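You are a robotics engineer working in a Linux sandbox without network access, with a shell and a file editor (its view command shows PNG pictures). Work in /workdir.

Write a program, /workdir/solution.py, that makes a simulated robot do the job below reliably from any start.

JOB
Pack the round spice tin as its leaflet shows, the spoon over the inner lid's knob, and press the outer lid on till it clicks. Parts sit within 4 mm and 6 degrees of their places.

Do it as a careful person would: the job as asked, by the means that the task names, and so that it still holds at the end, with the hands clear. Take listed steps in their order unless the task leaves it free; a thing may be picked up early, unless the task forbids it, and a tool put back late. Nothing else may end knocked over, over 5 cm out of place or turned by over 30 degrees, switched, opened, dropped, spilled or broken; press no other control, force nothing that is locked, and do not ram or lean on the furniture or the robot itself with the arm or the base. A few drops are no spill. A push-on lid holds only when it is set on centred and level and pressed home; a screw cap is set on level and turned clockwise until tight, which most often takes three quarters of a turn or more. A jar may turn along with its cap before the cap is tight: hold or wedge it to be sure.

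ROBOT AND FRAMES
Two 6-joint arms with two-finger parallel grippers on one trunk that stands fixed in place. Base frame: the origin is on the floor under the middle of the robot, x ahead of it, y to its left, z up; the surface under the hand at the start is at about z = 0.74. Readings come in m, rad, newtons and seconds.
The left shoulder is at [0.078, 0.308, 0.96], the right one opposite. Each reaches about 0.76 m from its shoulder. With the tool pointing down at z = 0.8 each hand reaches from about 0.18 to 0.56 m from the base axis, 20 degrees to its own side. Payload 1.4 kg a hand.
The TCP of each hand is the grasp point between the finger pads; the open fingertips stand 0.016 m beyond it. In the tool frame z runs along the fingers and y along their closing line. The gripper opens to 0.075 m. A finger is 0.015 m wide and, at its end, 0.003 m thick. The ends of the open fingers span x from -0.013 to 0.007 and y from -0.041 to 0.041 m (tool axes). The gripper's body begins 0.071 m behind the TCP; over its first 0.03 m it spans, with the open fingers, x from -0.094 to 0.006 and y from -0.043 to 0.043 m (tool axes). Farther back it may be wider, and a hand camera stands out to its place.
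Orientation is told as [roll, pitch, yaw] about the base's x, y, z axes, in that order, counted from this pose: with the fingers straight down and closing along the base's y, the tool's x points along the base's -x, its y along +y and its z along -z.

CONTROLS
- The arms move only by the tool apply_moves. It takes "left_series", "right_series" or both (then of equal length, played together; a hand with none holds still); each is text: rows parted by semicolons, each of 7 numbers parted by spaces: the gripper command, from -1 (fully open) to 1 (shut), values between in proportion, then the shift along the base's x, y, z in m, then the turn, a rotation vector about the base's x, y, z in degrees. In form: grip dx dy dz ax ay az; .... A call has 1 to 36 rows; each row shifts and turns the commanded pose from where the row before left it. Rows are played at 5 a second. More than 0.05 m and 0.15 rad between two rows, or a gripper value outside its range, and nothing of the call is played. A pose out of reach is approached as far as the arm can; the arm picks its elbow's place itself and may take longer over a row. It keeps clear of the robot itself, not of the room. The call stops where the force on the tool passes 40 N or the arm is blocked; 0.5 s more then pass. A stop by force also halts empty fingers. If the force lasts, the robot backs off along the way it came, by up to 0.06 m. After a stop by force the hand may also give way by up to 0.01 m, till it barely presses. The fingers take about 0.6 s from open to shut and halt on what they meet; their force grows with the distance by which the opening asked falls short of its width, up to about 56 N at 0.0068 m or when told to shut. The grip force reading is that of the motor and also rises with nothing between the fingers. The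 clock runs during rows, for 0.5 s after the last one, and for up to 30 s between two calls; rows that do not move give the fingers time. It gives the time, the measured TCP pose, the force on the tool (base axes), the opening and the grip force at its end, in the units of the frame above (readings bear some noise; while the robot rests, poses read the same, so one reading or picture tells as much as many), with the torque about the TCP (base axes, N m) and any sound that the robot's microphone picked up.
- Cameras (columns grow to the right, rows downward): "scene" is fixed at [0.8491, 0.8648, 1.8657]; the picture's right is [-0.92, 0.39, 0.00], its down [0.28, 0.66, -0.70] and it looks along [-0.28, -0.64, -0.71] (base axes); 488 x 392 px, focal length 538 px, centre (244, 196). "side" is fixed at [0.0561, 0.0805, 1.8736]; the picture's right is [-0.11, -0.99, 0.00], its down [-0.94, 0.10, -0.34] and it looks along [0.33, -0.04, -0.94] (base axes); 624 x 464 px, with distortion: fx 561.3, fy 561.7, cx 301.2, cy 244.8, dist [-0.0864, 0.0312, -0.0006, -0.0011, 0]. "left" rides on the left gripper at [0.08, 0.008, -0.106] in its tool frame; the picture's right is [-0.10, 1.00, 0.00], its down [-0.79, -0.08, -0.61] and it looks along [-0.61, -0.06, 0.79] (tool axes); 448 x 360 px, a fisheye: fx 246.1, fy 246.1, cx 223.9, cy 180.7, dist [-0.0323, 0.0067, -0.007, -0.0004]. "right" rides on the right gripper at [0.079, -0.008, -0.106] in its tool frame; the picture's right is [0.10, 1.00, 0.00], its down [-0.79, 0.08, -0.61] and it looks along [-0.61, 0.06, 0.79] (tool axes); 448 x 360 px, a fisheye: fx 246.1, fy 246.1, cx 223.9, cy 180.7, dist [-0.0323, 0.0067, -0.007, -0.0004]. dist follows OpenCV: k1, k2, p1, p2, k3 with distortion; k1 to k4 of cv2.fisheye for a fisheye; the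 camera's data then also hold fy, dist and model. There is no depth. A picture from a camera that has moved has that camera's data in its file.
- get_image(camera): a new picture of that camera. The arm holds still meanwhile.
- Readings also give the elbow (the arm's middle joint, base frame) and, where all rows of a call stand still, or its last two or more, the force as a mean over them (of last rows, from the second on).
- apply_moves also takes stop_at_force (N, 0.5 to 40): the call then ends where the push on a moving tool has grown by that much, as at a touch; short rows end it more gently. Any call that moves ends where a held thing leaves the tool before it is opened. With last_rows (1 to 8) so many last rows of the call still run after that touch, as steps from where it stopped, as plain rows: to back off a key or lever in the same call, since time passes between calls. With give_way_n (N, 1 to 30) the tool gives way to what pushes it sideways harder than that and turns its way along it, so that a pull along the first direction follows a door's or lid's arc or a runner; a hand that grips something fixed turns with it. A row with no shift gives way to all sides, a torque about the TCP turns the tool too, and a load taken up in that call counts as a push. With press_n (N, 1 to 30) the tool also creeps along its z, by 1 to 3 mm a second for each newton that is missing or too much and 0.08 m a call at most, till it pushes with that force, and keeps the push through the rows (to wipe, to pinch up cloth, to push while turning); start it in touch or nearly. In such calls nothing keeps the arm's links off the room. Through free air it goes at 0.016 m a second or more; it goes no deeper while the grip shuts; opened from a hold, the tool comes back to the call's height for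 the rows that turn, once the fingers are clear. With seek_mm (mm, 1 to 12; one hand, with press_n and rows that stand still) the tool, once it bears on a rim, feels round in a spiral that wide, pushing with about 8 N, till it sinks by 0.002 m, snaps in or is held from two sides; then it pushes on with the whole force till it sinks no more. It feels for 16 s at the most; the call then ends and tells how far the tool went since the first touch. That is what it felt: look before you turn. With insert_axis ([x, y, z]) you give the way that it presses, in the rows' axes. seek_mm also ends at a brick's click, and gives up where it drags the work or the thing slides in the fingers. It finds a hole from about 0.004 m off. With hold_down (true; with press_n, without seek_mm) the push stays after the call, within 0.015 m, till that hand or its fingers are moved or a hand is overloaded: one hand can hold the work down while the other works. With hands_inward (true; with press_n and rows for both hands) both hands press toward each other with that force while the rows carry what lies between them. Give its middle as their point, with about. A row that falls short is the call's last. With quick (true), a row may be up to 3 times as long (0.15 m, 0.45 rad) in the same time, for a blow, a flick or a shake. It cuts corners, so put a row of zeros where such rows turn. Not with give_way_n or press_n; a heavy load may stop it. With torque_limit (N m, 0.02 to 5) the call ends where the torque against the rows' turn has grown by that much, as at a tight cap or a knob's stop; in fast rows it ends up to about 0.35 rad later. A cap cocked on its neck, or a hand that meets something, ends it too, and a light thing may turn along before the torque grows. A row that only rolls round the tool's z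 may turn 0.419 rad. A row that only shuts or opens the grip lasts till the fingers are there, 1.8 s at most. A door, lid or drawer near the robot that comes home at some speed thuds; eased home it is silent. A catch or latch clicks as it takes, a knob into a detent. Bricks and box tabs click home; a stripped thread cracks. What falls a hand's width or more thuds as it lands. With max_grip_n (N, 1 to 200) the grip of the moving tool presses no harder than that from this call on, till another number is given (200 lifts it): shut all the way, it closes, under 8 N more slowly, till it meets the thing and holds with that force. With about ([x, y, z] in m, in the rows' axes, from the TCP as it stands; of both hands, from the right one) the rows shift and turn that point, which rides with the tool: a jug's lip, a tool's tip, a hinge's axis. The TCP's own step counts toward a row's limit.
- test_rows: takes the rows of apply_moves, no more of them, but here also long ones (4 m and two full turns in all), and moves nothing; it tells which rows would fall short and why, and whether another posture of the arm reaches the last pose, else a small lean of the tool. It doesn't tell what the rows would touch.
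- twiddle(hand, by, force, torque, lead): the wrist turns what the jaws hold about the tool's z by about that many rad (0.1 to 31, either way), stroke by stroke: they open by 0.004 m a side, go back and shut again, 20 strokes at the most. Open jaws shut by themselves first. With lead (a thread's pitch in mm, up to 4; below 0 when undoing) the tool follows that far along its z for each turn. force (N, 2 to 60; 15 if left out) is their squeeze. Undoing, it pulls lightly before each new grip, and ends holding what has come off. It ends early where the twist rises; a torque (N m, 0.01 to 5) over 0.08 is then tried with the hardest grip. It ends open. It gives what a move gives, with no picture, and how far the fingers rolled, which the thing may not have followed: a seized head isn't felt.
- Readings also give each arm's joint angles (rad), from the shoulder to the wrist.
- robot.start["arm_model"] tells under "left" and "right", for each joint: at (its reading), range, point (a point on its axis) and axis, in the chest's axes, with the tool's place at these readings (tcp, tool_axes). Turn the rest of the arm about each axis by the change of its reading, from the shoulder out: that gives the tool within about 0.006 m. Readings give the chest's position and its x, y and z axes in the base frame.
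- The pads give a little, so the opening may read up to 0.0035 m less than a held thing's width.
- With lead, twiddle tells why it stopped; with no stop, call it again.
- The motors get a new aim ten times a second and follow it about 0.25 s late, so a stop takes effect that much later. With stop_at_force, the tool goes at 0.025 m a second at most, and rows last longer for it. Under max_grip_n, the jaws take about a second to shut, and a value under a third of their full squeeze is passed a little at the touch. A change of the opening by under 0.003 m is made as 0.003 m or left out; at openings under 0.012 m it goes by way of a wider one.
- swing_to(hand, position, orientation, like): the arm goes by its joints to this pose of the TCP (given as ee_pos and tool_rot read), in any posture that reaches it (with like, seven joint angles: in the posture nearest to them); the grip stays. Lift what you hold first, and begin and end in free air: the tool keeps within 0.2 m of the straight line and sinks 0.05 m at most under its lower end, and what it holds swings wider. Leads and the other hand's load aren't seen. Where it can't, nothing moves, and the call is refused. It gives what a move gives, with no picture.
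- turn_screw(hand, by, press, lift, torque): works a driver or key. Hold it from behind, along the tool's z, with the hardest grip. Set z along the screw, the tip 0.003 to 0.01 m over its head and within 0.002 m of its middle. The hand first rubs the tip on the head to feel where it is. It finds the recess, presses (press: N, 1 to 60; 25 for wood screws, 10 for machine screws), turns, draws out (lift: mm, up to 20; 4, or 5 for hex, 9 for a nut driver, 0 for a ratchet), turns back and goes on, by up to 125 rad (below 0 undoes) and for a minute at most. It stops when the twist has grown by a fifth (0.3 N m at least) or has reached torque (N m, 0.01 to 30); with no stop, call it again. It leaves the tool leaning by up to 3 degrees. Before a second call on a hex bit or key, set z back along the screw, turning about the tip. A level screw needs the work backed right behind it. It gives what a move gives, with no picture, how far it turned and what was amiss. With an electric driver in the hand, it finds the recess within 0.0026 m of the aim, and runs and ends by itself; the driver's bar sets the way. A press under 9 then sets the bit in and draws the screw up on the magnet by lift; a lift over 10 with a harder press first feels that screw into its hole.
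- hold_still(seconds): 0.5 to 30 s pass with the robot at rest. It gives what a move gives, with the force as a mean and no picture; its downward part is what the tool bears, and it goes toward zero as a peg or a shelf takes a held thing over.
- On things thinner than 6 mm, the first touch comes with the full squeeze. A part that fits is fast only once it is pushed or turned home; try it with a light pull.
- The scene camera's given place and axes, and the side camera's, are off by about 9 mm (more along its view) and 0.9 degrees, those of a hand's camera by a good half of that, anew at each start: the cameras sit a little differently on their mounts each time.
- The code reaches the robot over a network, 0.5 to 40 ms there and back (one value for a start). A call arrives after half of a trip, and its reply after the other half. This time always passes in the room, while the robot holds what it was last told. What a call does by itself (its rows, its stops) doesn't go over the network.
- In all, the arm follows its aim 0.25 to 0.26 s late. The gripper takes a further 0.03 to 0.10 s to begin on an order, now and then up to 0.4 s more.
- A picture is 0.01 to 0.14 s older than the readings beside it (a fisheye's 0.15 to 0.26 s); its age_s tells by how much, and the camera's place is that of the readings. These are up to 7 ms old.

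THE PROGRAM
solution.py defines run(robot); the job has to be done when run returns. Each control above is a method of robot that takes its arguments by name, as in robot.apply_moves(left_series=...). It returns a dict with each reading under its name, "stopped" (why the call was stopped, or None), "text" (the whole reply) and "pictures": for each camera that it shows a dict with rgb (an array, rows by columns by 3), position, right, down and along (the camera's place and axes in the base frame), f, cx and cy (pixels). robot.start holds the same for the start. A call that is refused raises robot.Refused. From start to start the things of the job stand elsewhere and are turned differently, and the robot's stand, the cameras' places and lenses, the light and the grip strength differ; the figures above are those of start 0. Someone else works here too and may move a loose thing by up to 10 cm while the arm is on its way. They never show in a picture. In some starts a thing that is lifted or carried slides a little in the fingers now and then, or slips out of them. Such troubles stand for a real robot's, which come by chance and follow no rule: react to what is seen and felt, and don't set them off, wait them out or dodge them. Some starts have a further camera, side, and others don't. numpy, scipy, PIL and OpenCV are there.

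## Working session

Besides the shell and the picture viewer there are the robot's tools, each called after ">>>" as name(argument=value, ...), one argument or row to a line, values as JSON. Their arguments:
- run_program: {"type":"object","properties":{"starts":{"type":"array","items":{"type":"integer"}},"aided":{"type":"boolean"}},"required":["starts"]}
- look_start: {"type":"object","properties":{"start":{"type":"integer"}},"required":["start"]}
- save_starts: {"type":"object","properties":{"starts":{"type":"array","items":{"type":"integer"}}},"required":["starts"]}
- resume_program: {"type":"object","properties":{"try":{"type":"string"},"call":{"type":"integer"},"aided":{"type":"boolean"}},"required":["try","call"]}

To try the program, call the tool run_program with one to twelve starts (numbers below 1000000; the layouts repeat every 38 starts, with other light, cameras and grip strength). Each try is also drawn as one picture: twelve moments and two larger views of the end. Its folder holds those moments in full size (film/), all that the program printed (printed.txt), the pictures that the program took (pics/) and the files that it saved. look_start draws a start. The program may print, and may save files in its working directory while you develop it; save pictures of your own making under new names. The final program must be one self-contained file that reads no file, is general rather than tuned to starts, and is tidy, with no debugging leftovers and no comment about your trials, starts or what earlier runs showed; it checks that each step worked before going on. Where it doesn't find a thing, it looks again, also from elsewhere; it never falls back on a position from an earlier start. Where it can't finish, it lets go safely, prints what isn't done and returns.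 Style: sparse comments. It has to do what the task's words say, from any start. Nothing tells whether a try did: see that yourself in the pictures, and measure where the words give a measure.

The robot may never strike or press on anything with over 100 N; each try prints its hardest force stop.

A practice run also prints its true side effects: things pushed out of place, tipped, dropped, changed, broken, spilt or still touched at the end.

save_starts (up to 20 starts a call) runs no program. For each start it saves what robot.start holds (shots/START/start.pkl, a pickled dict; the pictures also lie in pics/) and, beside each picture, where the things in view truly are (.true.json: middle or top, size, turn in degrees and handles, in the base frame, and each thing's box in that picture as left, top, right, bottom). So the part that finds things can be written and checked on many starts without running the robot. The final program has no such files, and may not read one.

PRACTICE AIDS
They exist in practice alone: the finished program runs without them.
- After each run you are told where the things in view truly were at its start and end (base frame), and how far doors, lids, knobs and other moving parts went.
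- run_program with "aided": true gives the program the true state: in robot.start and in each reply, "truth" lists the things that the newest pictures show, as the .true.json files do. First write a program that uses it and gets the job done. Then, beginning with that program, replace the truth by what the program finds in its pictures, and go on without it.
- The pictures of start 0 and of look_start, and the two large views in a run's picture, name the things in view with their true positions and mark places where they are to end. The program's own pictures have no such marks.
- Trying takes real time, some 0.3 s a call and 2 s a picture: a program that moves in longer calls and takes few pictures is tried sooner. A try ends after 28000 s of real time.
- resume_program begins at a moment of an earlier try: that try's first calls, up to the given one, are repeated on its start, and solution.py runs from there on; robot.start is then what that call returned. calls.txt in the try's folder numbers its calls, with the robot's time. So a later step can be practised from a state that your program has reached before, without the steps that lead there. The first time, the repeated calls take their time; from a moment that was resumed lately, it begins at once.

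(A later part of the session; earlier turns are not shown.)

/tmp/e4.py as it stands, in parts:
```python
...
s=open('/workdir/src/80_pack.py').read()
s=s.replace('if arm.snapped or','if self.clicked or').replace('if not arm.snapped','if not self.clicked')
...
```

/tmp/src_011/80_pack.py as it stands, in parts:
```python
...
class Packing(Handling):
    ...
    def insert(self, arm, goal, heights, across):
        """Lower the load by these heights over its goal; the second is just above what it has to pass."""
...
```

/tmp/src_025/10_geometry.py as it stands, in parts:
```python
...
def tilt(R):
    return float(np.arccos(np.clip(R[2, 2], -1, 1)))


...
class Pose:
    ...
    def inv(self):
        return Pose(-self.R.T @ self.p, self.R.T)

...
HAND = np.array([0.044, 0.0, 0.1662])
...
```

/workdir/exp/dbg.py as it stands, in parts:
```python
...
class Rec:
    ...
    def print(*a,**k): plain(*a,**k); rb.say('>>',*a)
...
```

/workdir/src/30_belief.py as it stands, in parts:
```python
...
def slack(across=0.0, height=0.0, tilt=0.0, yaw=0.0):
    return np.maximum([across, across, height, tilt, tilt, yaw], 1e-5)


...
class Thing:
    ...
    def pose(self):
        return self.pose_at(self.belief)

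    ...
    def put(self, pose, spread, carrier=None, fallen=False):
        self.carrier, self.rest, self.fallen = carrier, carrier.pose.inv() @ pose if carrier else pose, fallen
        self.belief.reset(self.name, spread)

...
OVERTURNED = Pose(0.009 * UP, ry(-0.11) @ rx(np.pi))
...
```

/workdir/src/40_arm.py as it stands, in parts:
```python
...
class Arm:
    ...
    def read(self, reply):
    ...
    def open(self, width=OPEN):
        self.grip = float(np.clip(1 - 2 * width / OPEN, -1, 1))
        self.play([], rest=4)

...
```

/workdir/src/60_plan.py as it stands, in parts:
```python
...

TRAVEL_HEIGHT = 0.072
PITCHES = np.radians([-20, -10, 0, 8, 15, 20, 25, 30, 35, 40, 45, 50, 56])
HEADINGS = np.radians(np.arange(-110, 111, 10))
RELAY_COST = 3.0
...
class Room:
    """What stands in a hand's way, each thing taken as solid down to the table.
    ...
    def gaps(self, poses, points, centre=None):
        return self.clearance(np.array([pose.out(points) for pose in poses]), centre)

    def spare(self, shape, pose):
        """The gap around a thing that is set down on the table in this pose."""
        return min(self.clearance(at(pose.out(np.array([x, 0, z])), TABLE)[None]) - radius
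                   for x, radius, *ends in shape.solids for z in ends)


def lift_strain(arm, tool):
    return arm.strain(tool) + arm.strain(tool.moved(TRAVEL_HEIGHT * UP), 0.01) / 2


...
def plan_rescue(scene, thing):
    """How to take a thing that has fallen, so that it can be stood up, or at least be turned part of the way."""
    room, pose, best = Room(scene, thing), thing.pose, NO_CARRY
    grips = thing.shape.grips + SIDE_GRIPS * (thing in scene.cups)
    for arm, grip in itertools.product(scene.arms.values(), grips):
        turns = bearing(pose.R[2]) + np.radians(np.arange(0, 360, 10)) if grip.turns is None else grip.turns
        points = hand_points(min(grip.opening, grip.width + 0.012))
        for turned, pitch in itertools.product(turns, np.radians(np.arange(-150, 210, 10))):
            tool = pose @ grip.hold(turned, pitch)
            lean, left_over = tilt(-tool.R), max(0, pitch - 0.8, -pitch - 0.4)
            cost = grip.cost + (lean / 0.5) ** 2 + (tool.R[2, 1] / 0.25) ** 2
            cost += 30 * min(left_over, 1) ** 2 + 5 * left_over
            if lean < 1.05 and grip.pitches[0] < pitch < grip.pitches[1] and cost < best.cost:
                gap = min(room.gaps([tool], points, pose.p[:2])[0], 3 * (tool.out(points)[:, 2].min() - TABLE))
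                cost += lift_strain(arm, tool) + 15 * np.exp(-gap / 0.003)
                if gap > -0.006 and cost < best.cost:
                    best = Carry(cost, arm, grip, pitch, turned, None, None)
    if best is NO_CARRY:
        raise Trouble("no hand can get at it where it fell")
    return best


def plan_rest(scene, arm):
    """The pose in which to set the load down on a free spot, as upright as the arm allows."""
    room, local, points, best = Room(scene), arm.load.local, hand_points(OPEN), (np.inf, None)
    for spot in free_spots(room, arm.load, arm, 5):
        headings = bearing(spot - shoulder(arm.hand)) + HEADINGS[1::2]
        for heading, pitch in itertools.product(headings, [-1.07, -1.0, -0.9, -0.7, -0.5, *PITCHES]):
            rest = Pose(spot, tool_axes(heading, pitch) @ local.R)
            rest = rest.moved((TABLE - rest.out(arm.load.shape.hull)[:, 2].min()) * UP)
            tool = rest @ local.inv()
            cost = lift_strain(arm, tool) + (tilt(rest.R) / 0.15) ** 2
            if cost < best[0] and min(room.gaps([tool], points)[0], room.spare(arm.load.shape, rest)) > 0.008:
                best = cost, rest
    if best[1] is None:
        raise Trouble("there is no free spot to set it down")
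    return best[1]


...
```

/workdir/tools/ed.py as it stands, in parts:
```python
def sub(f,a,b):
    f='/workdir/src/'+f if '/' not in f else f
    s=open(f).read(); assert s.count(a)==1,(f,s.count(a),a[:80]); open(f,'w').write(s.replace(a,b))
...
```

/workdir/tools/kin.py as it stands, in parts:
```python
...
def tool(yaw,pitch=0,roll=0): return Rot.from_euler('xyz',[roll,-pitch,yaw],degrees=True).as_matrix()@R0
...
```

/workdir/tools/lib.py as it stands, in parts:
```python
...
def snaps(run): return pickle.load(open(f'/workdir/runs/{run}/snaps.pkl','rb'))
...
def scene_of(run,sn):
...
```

```bash
cd /workdir; cat src/80_pack.py src/90_run.py; cat exp/flip.py; ls runs | tail -20
```

```text
# ---------------------------------------------------------------- the job

RING = 0.058
SEATS = {**dict.fromkeys(SPICES, FLOOR), "inner lid": 0.046, "spoon": 0.049, "outer lid": 0.045}
# The leaflet's places around the salt, clockwise from above, and the way that the spoon's bowl points.
BEARINGS = {name: -k * np.pi / 3 for k, name in enumerate(SPICES) if k}
BEARINGS["spoon"] = BEARINGS["coriander"]
# What has to be seen in its place before a thing goes in.
BEFORE = {**{name: NAMES[1:k] for k, name in enumerate(NAMES)}, "spoon": ["inner lid"], "outer lid": ["spoon"]}


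class Packing(Handling):
    def __init__(self, robot):
        super().__init__(robot)
        self.attempts = collections.Counter()

    @property
    def clicked(self):
        return any(arm.snapped for arm in self.scene.arms.values())

    def free_hands(self):
        if self.clicked and self.right.load:
            self.release(self.right, TABLE + SEATS["outer lid"], self.tin, 0.02)
        super().free_hands()

    def ring_turn(self, without=None):
        """The turn of the ring of cups in the tin's frame: as they stand, or at first as suits the arm."""
        ways_out = [cup.local.p[:2] @ rz(BEARINGS[name])[:2, :2] for name, cup in self.scene.spices.items()
                    if name in BEARINGS and name != without and cup.carrier is self.tin]
        if ways_out:
            return bearing(np.sum(ways_out, 0))
        return bearing(self.tin.pose.into(self.tin.pose.p * 2 - shoulder("right"))) - 0.7

    def seat(self, name, counted=False):
        """Where a thing belongs, in the base frame, going by the other cups or with its own place counted."""
        angle = self.ring_turn(None if counted else name) + BEARINGS.get(name, 0.0)
        xy = RING * along(angle) * (name in BEARINGS and name in SPICES)
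        if name == "spoon":
            xy = self.scene.inner.local.p[:2]
        pose = self.tin.pose @ Pose(at(xy, SEATS[name]), rz(angle))
        return Pose(pose.p, rz(bearing(pose.R[:, 0]) if name == "spoon" else 0.0))

    def fetch(self, name):
        """End with the thing in the right hand, held as its seat needs; returns its yaw at the seat."""
        for _ in range(5):
            thing = self.stand_up(name)
            overturned = self.overturned(thing)
            self.locate("tin")
            carry = plan_carry(self.scene, thing, None if overturned else self.seat(name))
            self.take(name, carry)
            if carry.spot is not None:
                self.set_down(carry.arm, Pose(carry.spot, rz(carry.yaw)))
            elif overturned:
                self.turn_over(carry.arm)
            else:
                return carry.yaw
        raise Trouble("it cannot be taken the right way")

    def pack(self, name):
        arm, yaw = self.right, self.fetch(name)
        planned = self.seat(name)

        def goal():
            seat = self.seat(name)
            if self.tin.doubted or norm(seat.p - planned.p) > 0.02 or name == "spoon" and not self.tin.turn_known:
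                raise Trouble("the tin is no longer where it was")
            return seat if name == "spoon" else Pose(seat.p, rz(yaw))

        if name.endswith("lid"):
            self.sight_tin(arm, goal)
        if name == "outer lid":
            return self.close(arm, goal)
        edge = (SEATS["inner lid"] + INNER_LID.height if name == "spoon" else TIN.height) - SEATS[name]
        self.go(arm, self.holding(arm, goal().moved((edge + 0.012) * UP)))
        self.watch(arm)
        if name in SPICES:
            inward = at(unit(self.tin.xy - planned.p[:2]), 0) * (name != "salt")
            self.pass_edge(arm, lambda: goal().moved(0.003 * inward), edge, 0.005, 0.0015)
            self.pass_edge(arm, lambda: self.gap(goal()), CUP_HEIGHT, 0.012, 0.001)
        else:
            self.pass_edge(arm, goal, edge, 0.007, 0.0008)
        if self.land(arm, goal, 0.0012, look=name != "inner lid") > 0.007:
            raise Trouble("something is in the way of setting it down")
        self.release(arm, TABLE + SEATS[name], self.tin, 0.006 if name in SPICES else 0.012)

    def gap(self, seat):
        """The place near a seat where a cup has most room between its neighbours and the wall."""
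        places = np.vstack([circle(r, 0.0, 16)[:, :2] for r in (0, 0.0007, 0.0014, 0.002, 0.003)]) + seat.p[:2]
        gaps = [TIN_INSIDE - CUP_RADIUS - np.linalg.norm(places - self.tin.xy, axis=1), np.full(len(places), 0.003)]
        gaps += [np.linalg.norm(places - cup.xy, axis=1) - 2 * CUP_RADIUS
                 for cup in self.scene.cups if cup.carrier is self.tin]
        best = (np.min(gaps, 0) - 0.2 * np.linalg.norm(places - seat.p[:2], axis=1)).argmax()
        return Pose(at(places[best], seat.p[2]), seat.R)

    def offsets(self):
        """How far each packed cup is from its place."""
        return {name: norm(self.seat(name, True).p[:2] - cup.xy) for name, cup in self.scene.spices.items()
                if cup.carrier is self.tin}

    def tidy(self):
        for _ in range(0 if self.scene.inner.carrier else 5):
            name, offset = max(self.offsets().items(), key=lambda item: item[1], default=(None, 0.0))
            if offset < 0.0018:
                return
            self.nudge(name, lambda: self.seat(name))

    def sight_tin(self, arm, goal):
        """A lid hides the tin from the camera, so the tin is sighted with the lid held beyond or beside it."""
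        heading, matches = heading_of(arm.hand, self.holding(arm, goal())), []
        points = np.vstack([hand_points(arm.width), arm.pose.into(arm.load.hull)])
        for reach, way in ((0.07, 0.0), (0.05, 0.0), (0.1, 1.3), (0.1, -1.3), (0.03, 0.0)):
            pose = self.holding(arm, goal().moved(at(reach * along(heading + way), 0.035)))
            if arm.strain(pose) < np.inf and Room(self.scene).gaps([pose], points)[0] > 0.005:
                self.go(arm, pose)
                view = self.watch(arm)
                if view.confirms(self.tin):
                    return
                if self.tin in view.match:
                    matches.append(view.match[self.tin])
        if max(matches, default=1.0) < 0.2:
            raise Trouble("the tin is no longer where it was")

    def close(self, arm, goal):
        """Set the outer lid on level, and press harder and harder till it clicks."""
        edge, lid, aim = TIN.height - SEATS["outer lid"], arm.load, np.zeros(3)
        self.go(arm, self.holding(arm, goal().moved(0.028 * UP)))
        self.align(arm, lambda: goal().moved((edge + 0.004) * UP), 0.0008)
        for _ in range(6):
            arm.move(self.holding(arm, goal().moved(aim - 0.006 * UP)))
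            self.watch(arm)
            lean = lid.pose.R[:2, 2]
            if self.clicked or lid.pose.p[2] < goal().p[2] + 0.0035 and norm(lean) < 0.03:
                break
            aim = aim - 0.002 * at(unit(lean), 0)
        if not self.clicked and lid.pose.p[2] > goal().p[2] + 0.006:
            raise Trouble("it does not go over the tin's rim")
        for force in (8, 16, 22, 27, 32, 37):
            if not self.clicked:
                arm.push(arm.reading.out(FINGERTIP), -force * UP)
        arm.push(arm.reading.out(FINGERTIP), np.zeros(3))
        if not self.clicked:
            raise Trouble("it did not click")
        self.free_hands()

    def uncover(self):
        """Take the inner lid off again if the cups under it, which show the way for the spoon, may have turned."""
        if self.scene.inner.carrier is self.tin and not self.scene.spoon.carrier and not self.tin.turn_known:
            self.set_aside("inner lid")
            for cup in self.scene.cups:
                cup.sightings = 0

    def confirm(self, thing):
        """Look at a packed thing till a picture shows it; it is lost if they show that it is not there."""
        for way in (UP, *circle(0.4, 1.0, 3)):
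            if thing.sightings:
                return
            self.inspect(self.right, thing.hull.mean(0), way)
        if thing.doubted:
            self.scene.lose(thing)

    def in_place(self, name):
        """Whether the thing is seen in its seat, or so near to it that a cup only needs a nudge."""
        if name == "outer lid":
            return self.clicked
        if self.scene.get(name) and self.scene.get(name).carrier:
            self.confirm(self.scene.get(name))
        thing = self.locate(name)
        miss, limit = twist_between(thing.frame, self.seat(name)), 0.01 if name in SPICES else 0.004
        if norm(miss[:2]) > limit or abs(miss[2]) > 0.004 or norm(miss[3:]) > 0.06:
            return False
        if not thing.carrier:
            seated = Pose(at(thing.xy, TABLE + SEATS[name]), rz(bearing(thing.pose.R[:, 0])))
            thing.put(seated, slack(0.002, 0.0004, 0.003), self.tin)
        return True

    def see_to(self, name):
        """Pack the thing unless it is in its place, and start afresh whenever a step fails."""
        while True:
            try:
                self.free_hands()
                self.search_near("tin", self.tin.xy)
                if self.in_place(name):
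                    return
                if self.attempts[name] < 8:
                    self.stand_up(name)
                    self.locate("tin")
                    self.uncover()
                    for earlier in BEFORE[name]:
                        self.see_to(earlier)
                    self.tidy()
                    self.pack(name)
            except Trouble as trouble:
                print(f"{name}: {trouble}")
                if self.scene.get(name):
                    self.scene.get(name).sightings = 0
            self.attempts[name] += 1
            if self.attempts[name] > 8:
                raise GaveUp(f"the {name} could not be put in its place")

    def run(self):
        for arm in self.scene.arms.values():
            self.calibrate(arm)
        self.survey()
        for name in NAMES[1:]:
            self.see_to(name)

    def withdraw(self):
        """Leave both hands empty and clear of the things."""
        parking = [functools.partial(self.park, arm) for arm in self.scene.arms.values()]
        for step in (self.free_hands, self.free_hands, *parking):
            try:
                step()
            except Trouble as trouble:
                print(f"On withdrawing: {trouble}")

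    def left_to_do(self):
        return [name for name in NAMES[1:] if name == "outer lid" and not self.clicked
                or not (self.scene.get(name) and self.scene.get(name).carrier is self.tin)]

def run(robot):
    job = Packing(robot)
    try:
        job.run()
    except (Trouble, GaveUp, np.linalg.LinAlgError) as trouble:
        print(f"Stopped: {trouble}")
    job.withdraw()
    left = job.left_to_do()
    print("Not packed: " + ", ".join(left) if left else "The tin is packed and its lid has clicked.")
_bu=View.bowl_up
def bowl_up(v,b):
    e=_bu(v,b); rb=v.arm.robot; rb.ev=getattr(rb,'ev',[])+[e]; return e
View.bowl_up=bowl_up
_ov=Packing.overturned
def overturned(J,t):
    rb=J.scene.robot; rb.ev=[]; r=_ov(J,t)
    if rb.ev: print('  judged',r,' '.join('%.2f'%e for e in rb.ev),'true',rb.true('spoon')[2])
    return r
Packing.overturned=overturned
_to=Packing.turn_over
def turn_over(J,arm):
    rb=J.scene.robot; p0=np.degrees(tilt(-arm.pose.R)); o=arm.open; note=[]
    def op(*a): J.scene.picture(arm); note.append((np.degrees(tilt(-arm.pose.R)),rb.true('spoon')[2],rb.truth[TRUE_NAME['spoon']]['foot_top_z'][0],arm.force.round())); o(*a)
    arm.open=op
    try: _to(J,arm)
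    finally: del arm.open
    J.scene.picture(arm); print('  turned',len(rb.log),'pitch %.0f -> %.0f tilt %d foot %.3f'%(p0,*note[0][:3]),note[0][3],'now',rb.true('spoon')[2])
Packing.turn_over=turn_over
def main(J,rb):
    S=J.scene; arm=J.right
    for a in S.arms.values(): J.calibrate(a)
    J.survey()
    for name in NAMES[1:-2]: J.see_to(name)
    rb.name='spoon'
    def steady(f):
        for _ in range(2):
            try: J.free_hands(); return f()
            except Trouble as t: print('  trouble',t)
    def flip():
        global WAYS_TO_TURN_OVER
        keep=SPOON.grips,WAYS_TO_TURN_OVER; g=SPOON.grips[2]
        SPOON.grips=[g]+[x for x in keep[0] if x is not g]; WAYS_TO_TURN_OVER={(g,p,g.turns[5]):(100*(.8-p),0.) for p in PITCHES[9:11]}
        try:
            for _ in range(3):
                thing=J.stand_up('spoon'); carry=plan_carry(S,thing,None); J.take('spoon',carry)
                if carry.spot is None: break
                J.set_down(carry.arm,Pose(carry.spot,rz(carry.yaw)))
        finally: SPOON.grips,WAYS_TO_TURN_OVER=keep
        _to(J,arm); S.picture(arm); print('FLIP',len(rb.log),rb.truth[TRUE_NAME['spoon']]['centre'],rb.true('spoon')[2])
    def back():
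        J.fetch('spoon'); S.picture(arm); print('HELD',len(rb.log),'tilt',rb.true('spoon')[2]); J.free_hands()
    for k in range(3):
        for _ in range(2):
            if rb.true('spoon')[2]<90: steady(flip)
        if k<2: steady(back)
    try:
        for name in NAMES[-2:]: J.see_to(name)
    finally: J.withdraw()
026_start80
026_start81
026_start82
026_start83
026_start84
026_start85
026_start86
026_start87
027_start88
027_start89
027_start90
027_start91
027_start92
027_start93
028_start88
028_start89
028_start90
028_start91
028_start92
028_start93
```

```bash
cd /workdir; export OMP_NUM_THREADS=1 OPENBLAS_NUM_THREADS=1; cp -r src /tmp/src_028; python3 - <<'E'
import sys; sys.path.insert(0,'tools')
from ed import *
f='src/60_plan.py'
sub(f,'''    def spare(self, shape, pose):''','''    def crowding(self, tool):
        """The cost of the bulky wrist coming near to anything."""
        return (max(0.0, WRIST_ROOM - self.gaps([tool], -HAND[None])[0]) / 0.006) ** 2

    def spare(self, shape, pose):''')
sub(f,'''TRAVEL_HEIGHT = 0.072
''','''TRAVEL_HEIGHT = 0.072
WRIST_ROOM = 0.105
''')
sub(f,'''            cost = lift_strain(arm, tool) + (tilt(rest.R) / 0.15) ** 2
''','''            cost = lift_strain(arm, tool) + room.crowding(tool) + (tilt(rest.R) / 0.15) ** 2
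''')
sub(f,'''                cost += lift_strain(arm, tool) + 15 * np.exp(-gap / 0.003)
''','''                cost += lift_strain(arm, tool) + room.crowding(tool) / 4 + 15 * np.exp(-gap / 0.003)
''')
E
cat > tools/t_rest.py <<'E'
from lib import *
import re
for run in ['028_start88','028_start89','028_start90','028_start91','028_start92']:
    txt=open(f'/workdir/runs/{run}/printed.txt').read()
    for c in map(int,re.findall(r'turned (\d+)',txt)):
        sn=[s for s in snaps(run) if s['call']<c and s['arms']['right']['load']][-1]
        S,_=scene_of(run,sn); arm=S.arms['right']
        if not arm.load.fallen: arm.load.put(arm.load.pose @ OVERTURNED, slack(), arm, fallen=True)
        out=[]
        for w in (0.0,0.105):
            WRIST_ROOM=w; plan_rest.__globals__['WRIST_ROOM']=w
            t0=time.time(); rest=plan_rest(S,arm); tool=rest@arm.load.pose.inv()@arm.pose
            out.append('spot %s tilt %.0f lean %.0f wrist %.0f strain %.1f (%.1fs)'%(rest.p[:2],np.degrees(tilt(rest.R)),np.degrees(tilt(-tool.R)),1000*Room(S).gaps([tool],-HAND[None])[0],lift_strain(arm,tool),time.time()-t0))
        print(run,c,' | '.join(out))
E
cd tools; python3 t_rest.py
```

```text
028_start88 488 spot [ 0.39 -0.29] tilt 84 lean 57 wrist 109 strain 3.7 (0.3s) | spot [ 0.39 -0.29] tilt 84 lean 57 wrist 109 strain 3.7 (0.3s)
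028_start88 643 spot [ 0.39 -0.29] tilt 90 lean 52 wrist 68 strain 2.5 (0.3s) | spot [ 0.39 -0.17] tilt 90 lean 52 wrist 111 strain 3.2 (0.3s)
028_start88 817 spot [ 0.39 -0.29] tilt 89 lean 52 wrist 67 strain 2.4 (0.3s) | spot [ 0.39 -0.17] tilt 89 lean 52 wrist 111 strain 3.1 (0.3s)
028_start91 448 spot [ 0.39 -0.32] tilt 84 lean 57 wrist 69 strain 3.9 (0.3s) | spot [ 0.39 -0.2 ] tilt 84 lean 57 wrist 101 strain 4.0 (0.3s)
028_start91 503 spot [ 0.39 -0.32] tilt 84 lean 57 wrist 69 strain 3.9 (0.3s) | spot [ 0.39 -0.2 ] tilt 84 lean 57 wrist 102 strain 4.0 (0.3s)
028_start91 614 spot [ 0.39 -0.32] tilt 89 lean 52 wrist 65 strain 2.6 (0.3s) | spot [ 0.39 -0.2 ] tilt 89 lean 52 wrist 99 strain 3.5 (0.3s)
028_start91 727 spot [ 0.39 -0.32] tilt 89 lean 52 wrist 67 strain 2.6 (0.3s) | spot [ 0.39 -0.2 ] tilt 89 lean 52 wrist 99 strain 3.5 (0.3s)
028_start92 396 spot [ 0.39 -0.36] tilt 90 lean 52 wrist 68 strain 2.9 (0.3s) | spot [ 0.39 -0.36] tilt 101 lean 40 wrist 101 strain 1.8 (0.3s)
028_start92 587 spot [ 0.39 -0.36] tilt 84 lean 57 wrist 52 strain 4.0 (0.3s) | spot [ 0.39 -0.36] tilt 101 lean 40 wrist 102 strain 1.8 (0.3s)
```

```bash
cd /workdir; export OMP_NUM_THREADS=1 OPENBLAS_NUM_THREADS=1; sed -i 's/free_spots(room, arm.load, arm, 5)/free_spots(room, arm.load, arm, 10)/' src/60_plan.py; cd tools; python3 t_rest.py
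```

```text
028_start88 488 spot [ 0.39 -0.29] tilt 84 lean 57 wrist 109 strain 3.7 (0.4s) | spot [ 0.39 -0.29] tilt 84 lean 57 wrist 109 strain 3.7 (0.4s)
028_start88 643 spot [ 0.39 -0.29] tilt 90 lean 52 wrist 68 strain 2.5 (0.4s) | spot [ 0.39 -0.17] tilt 90 lean 52 wrist 111 strain 3.2 (0.4s)
028_start88 817 spot [ 0.39 -0.29] tilt 89 lean 52 wrist 67 strain 2.4 (0.4s) | spot [ 0.39 -0.17] tilt 89 lean 52 wrist 111 strain 3.1 (0.4s)
028_start91 448 spot [ 0.39 -0.32] tilt 84 lean 57 wrist 69 strain 3.9 (0.3s) | spot [ 0.39 -0.2 ] tilt 84 lean 57 wrist 101 strain 4.0 (0.3s)
028_start91 503 spot [ 0.39 -0.32] tilt 84 lean 57 wrist 69 strain 3.9 (0.3s) | spot [ 0.39 -0.2 ] tilt 84 lean 57 wrist 102 strain 4.0 (0.3s)
028_start91 614 spot [ 0.39 -0.32] tilt 89 lean 52 wrist 65 strain 2.6 (0.3s) | spot [ 0.39 -0.2 ] tilt 89 lean 52 wrist 99 strain 3.5 (0.3s)
028_start91 727 spot [ 0.39 -0.32] tilt 89 lean 52 wrist 67 strain 2.6 (0.3s) | spot [ 0.39 -0.2 ] tilt 89 lean 52 wrist 99 strain 3.5 (0.3s)
028_start92 396 spot [ 0.39 -0.36] tilt 90 lean 52 wrist 68 strain 2.9 (0.4s) | spot [ 0.39 -0.36] tilt 101 lean 40 wrist 101 strain 1.8 (0.4s)
028_start92 587 spot [ 0.39 -0.36] tilt 84 lean 57 wrist 52 strain 4.0 (0.4s) | spot [ 0.39 -0.36] tilt 101 lean 40 wrist 102 strain 1.8 (0.4s)
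```

```bash
cd /workdir; export OMP_NUM_THREADS=1 OPENBLAS_NUM_THREADS=1; sed -i 's|-HAND\[None\])\[0\]) / 0.006) \*\* 2|-HAND[None])[0]) / 0.009) ** 2|; s|room.crowding(tool) / 4|room.crowding(tool) / 2|' src/60_plan.py; (cd tools; python3 t_rest.py | cut -d'|' -f2); python3 tools/build.py; awk 'length>120' solution.py; python3 -c "import ast;ast.parse(open('solution.py').read())"; wc -l solution.py; grep -n "open(\|pickle\|truth" solution.py | grep -v "arm.open\|def open"; head -22 solution.py
```

```text
 spot [ 0.39 -0.29] tilt 84 lean 57 wrist 109 strain 3.7 (0.4s)
 spot [ 0.39 -0.17] tilt 90 lean 52 wrist 111 strain 3.2 (0.4s)
 spot [ 0.39 -0.17] tilt 89 lean 52 wrist 111 strain 3.1 (0.4s)
 spot [ 0.39 -0.2 ] tilt 84 lean 57 wrist 101 strain 4.0 (0.3s)
 spot [ 0.39 -0.2 ] tilt 84 lean 57 wrist 102 strain 4.0 (0.3s)
 spot [ 0.39 -0.2 ] tilt 89 lean 52 wrist 99 strain 3.5 (0.3s)
 spot [ 0.39 -0.2 ] tilt 89 lean 52 wrist 99 strain 3.5 (0.3s)
 spot [ 0.39 -0.36] tilt 90 lean 52 wrist 68 strain 2.9 (0.4s)
 spot [ 0.39 -0.36] tilt 90 lean 52 wrist 69 strain 2.9 (0.4s)
2166 solution.py
"""Pack the round spice tin: seven cups, the inner lid, the spoon and the outer lid."""
import collections
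import contextlib
import copy
import functools
import itertools

import cv2
import numpy as np
from scipy.optimize import linear_sum_assignment
from scipy.spatial.transform import Rotation

TABLE = 0.74
UP = np.array([0.0, 0.0, 1.0])
DOWN_POSE = np.diag([-1.0, 1.0, -1.0])
SIDE = {"right": 1.0, "left": -1.0}
OPEN = 0.075
FINGERTIP = np.array([0.002, 0.0, 0.016])


# ---------------------------------------------------------------- geometry
```

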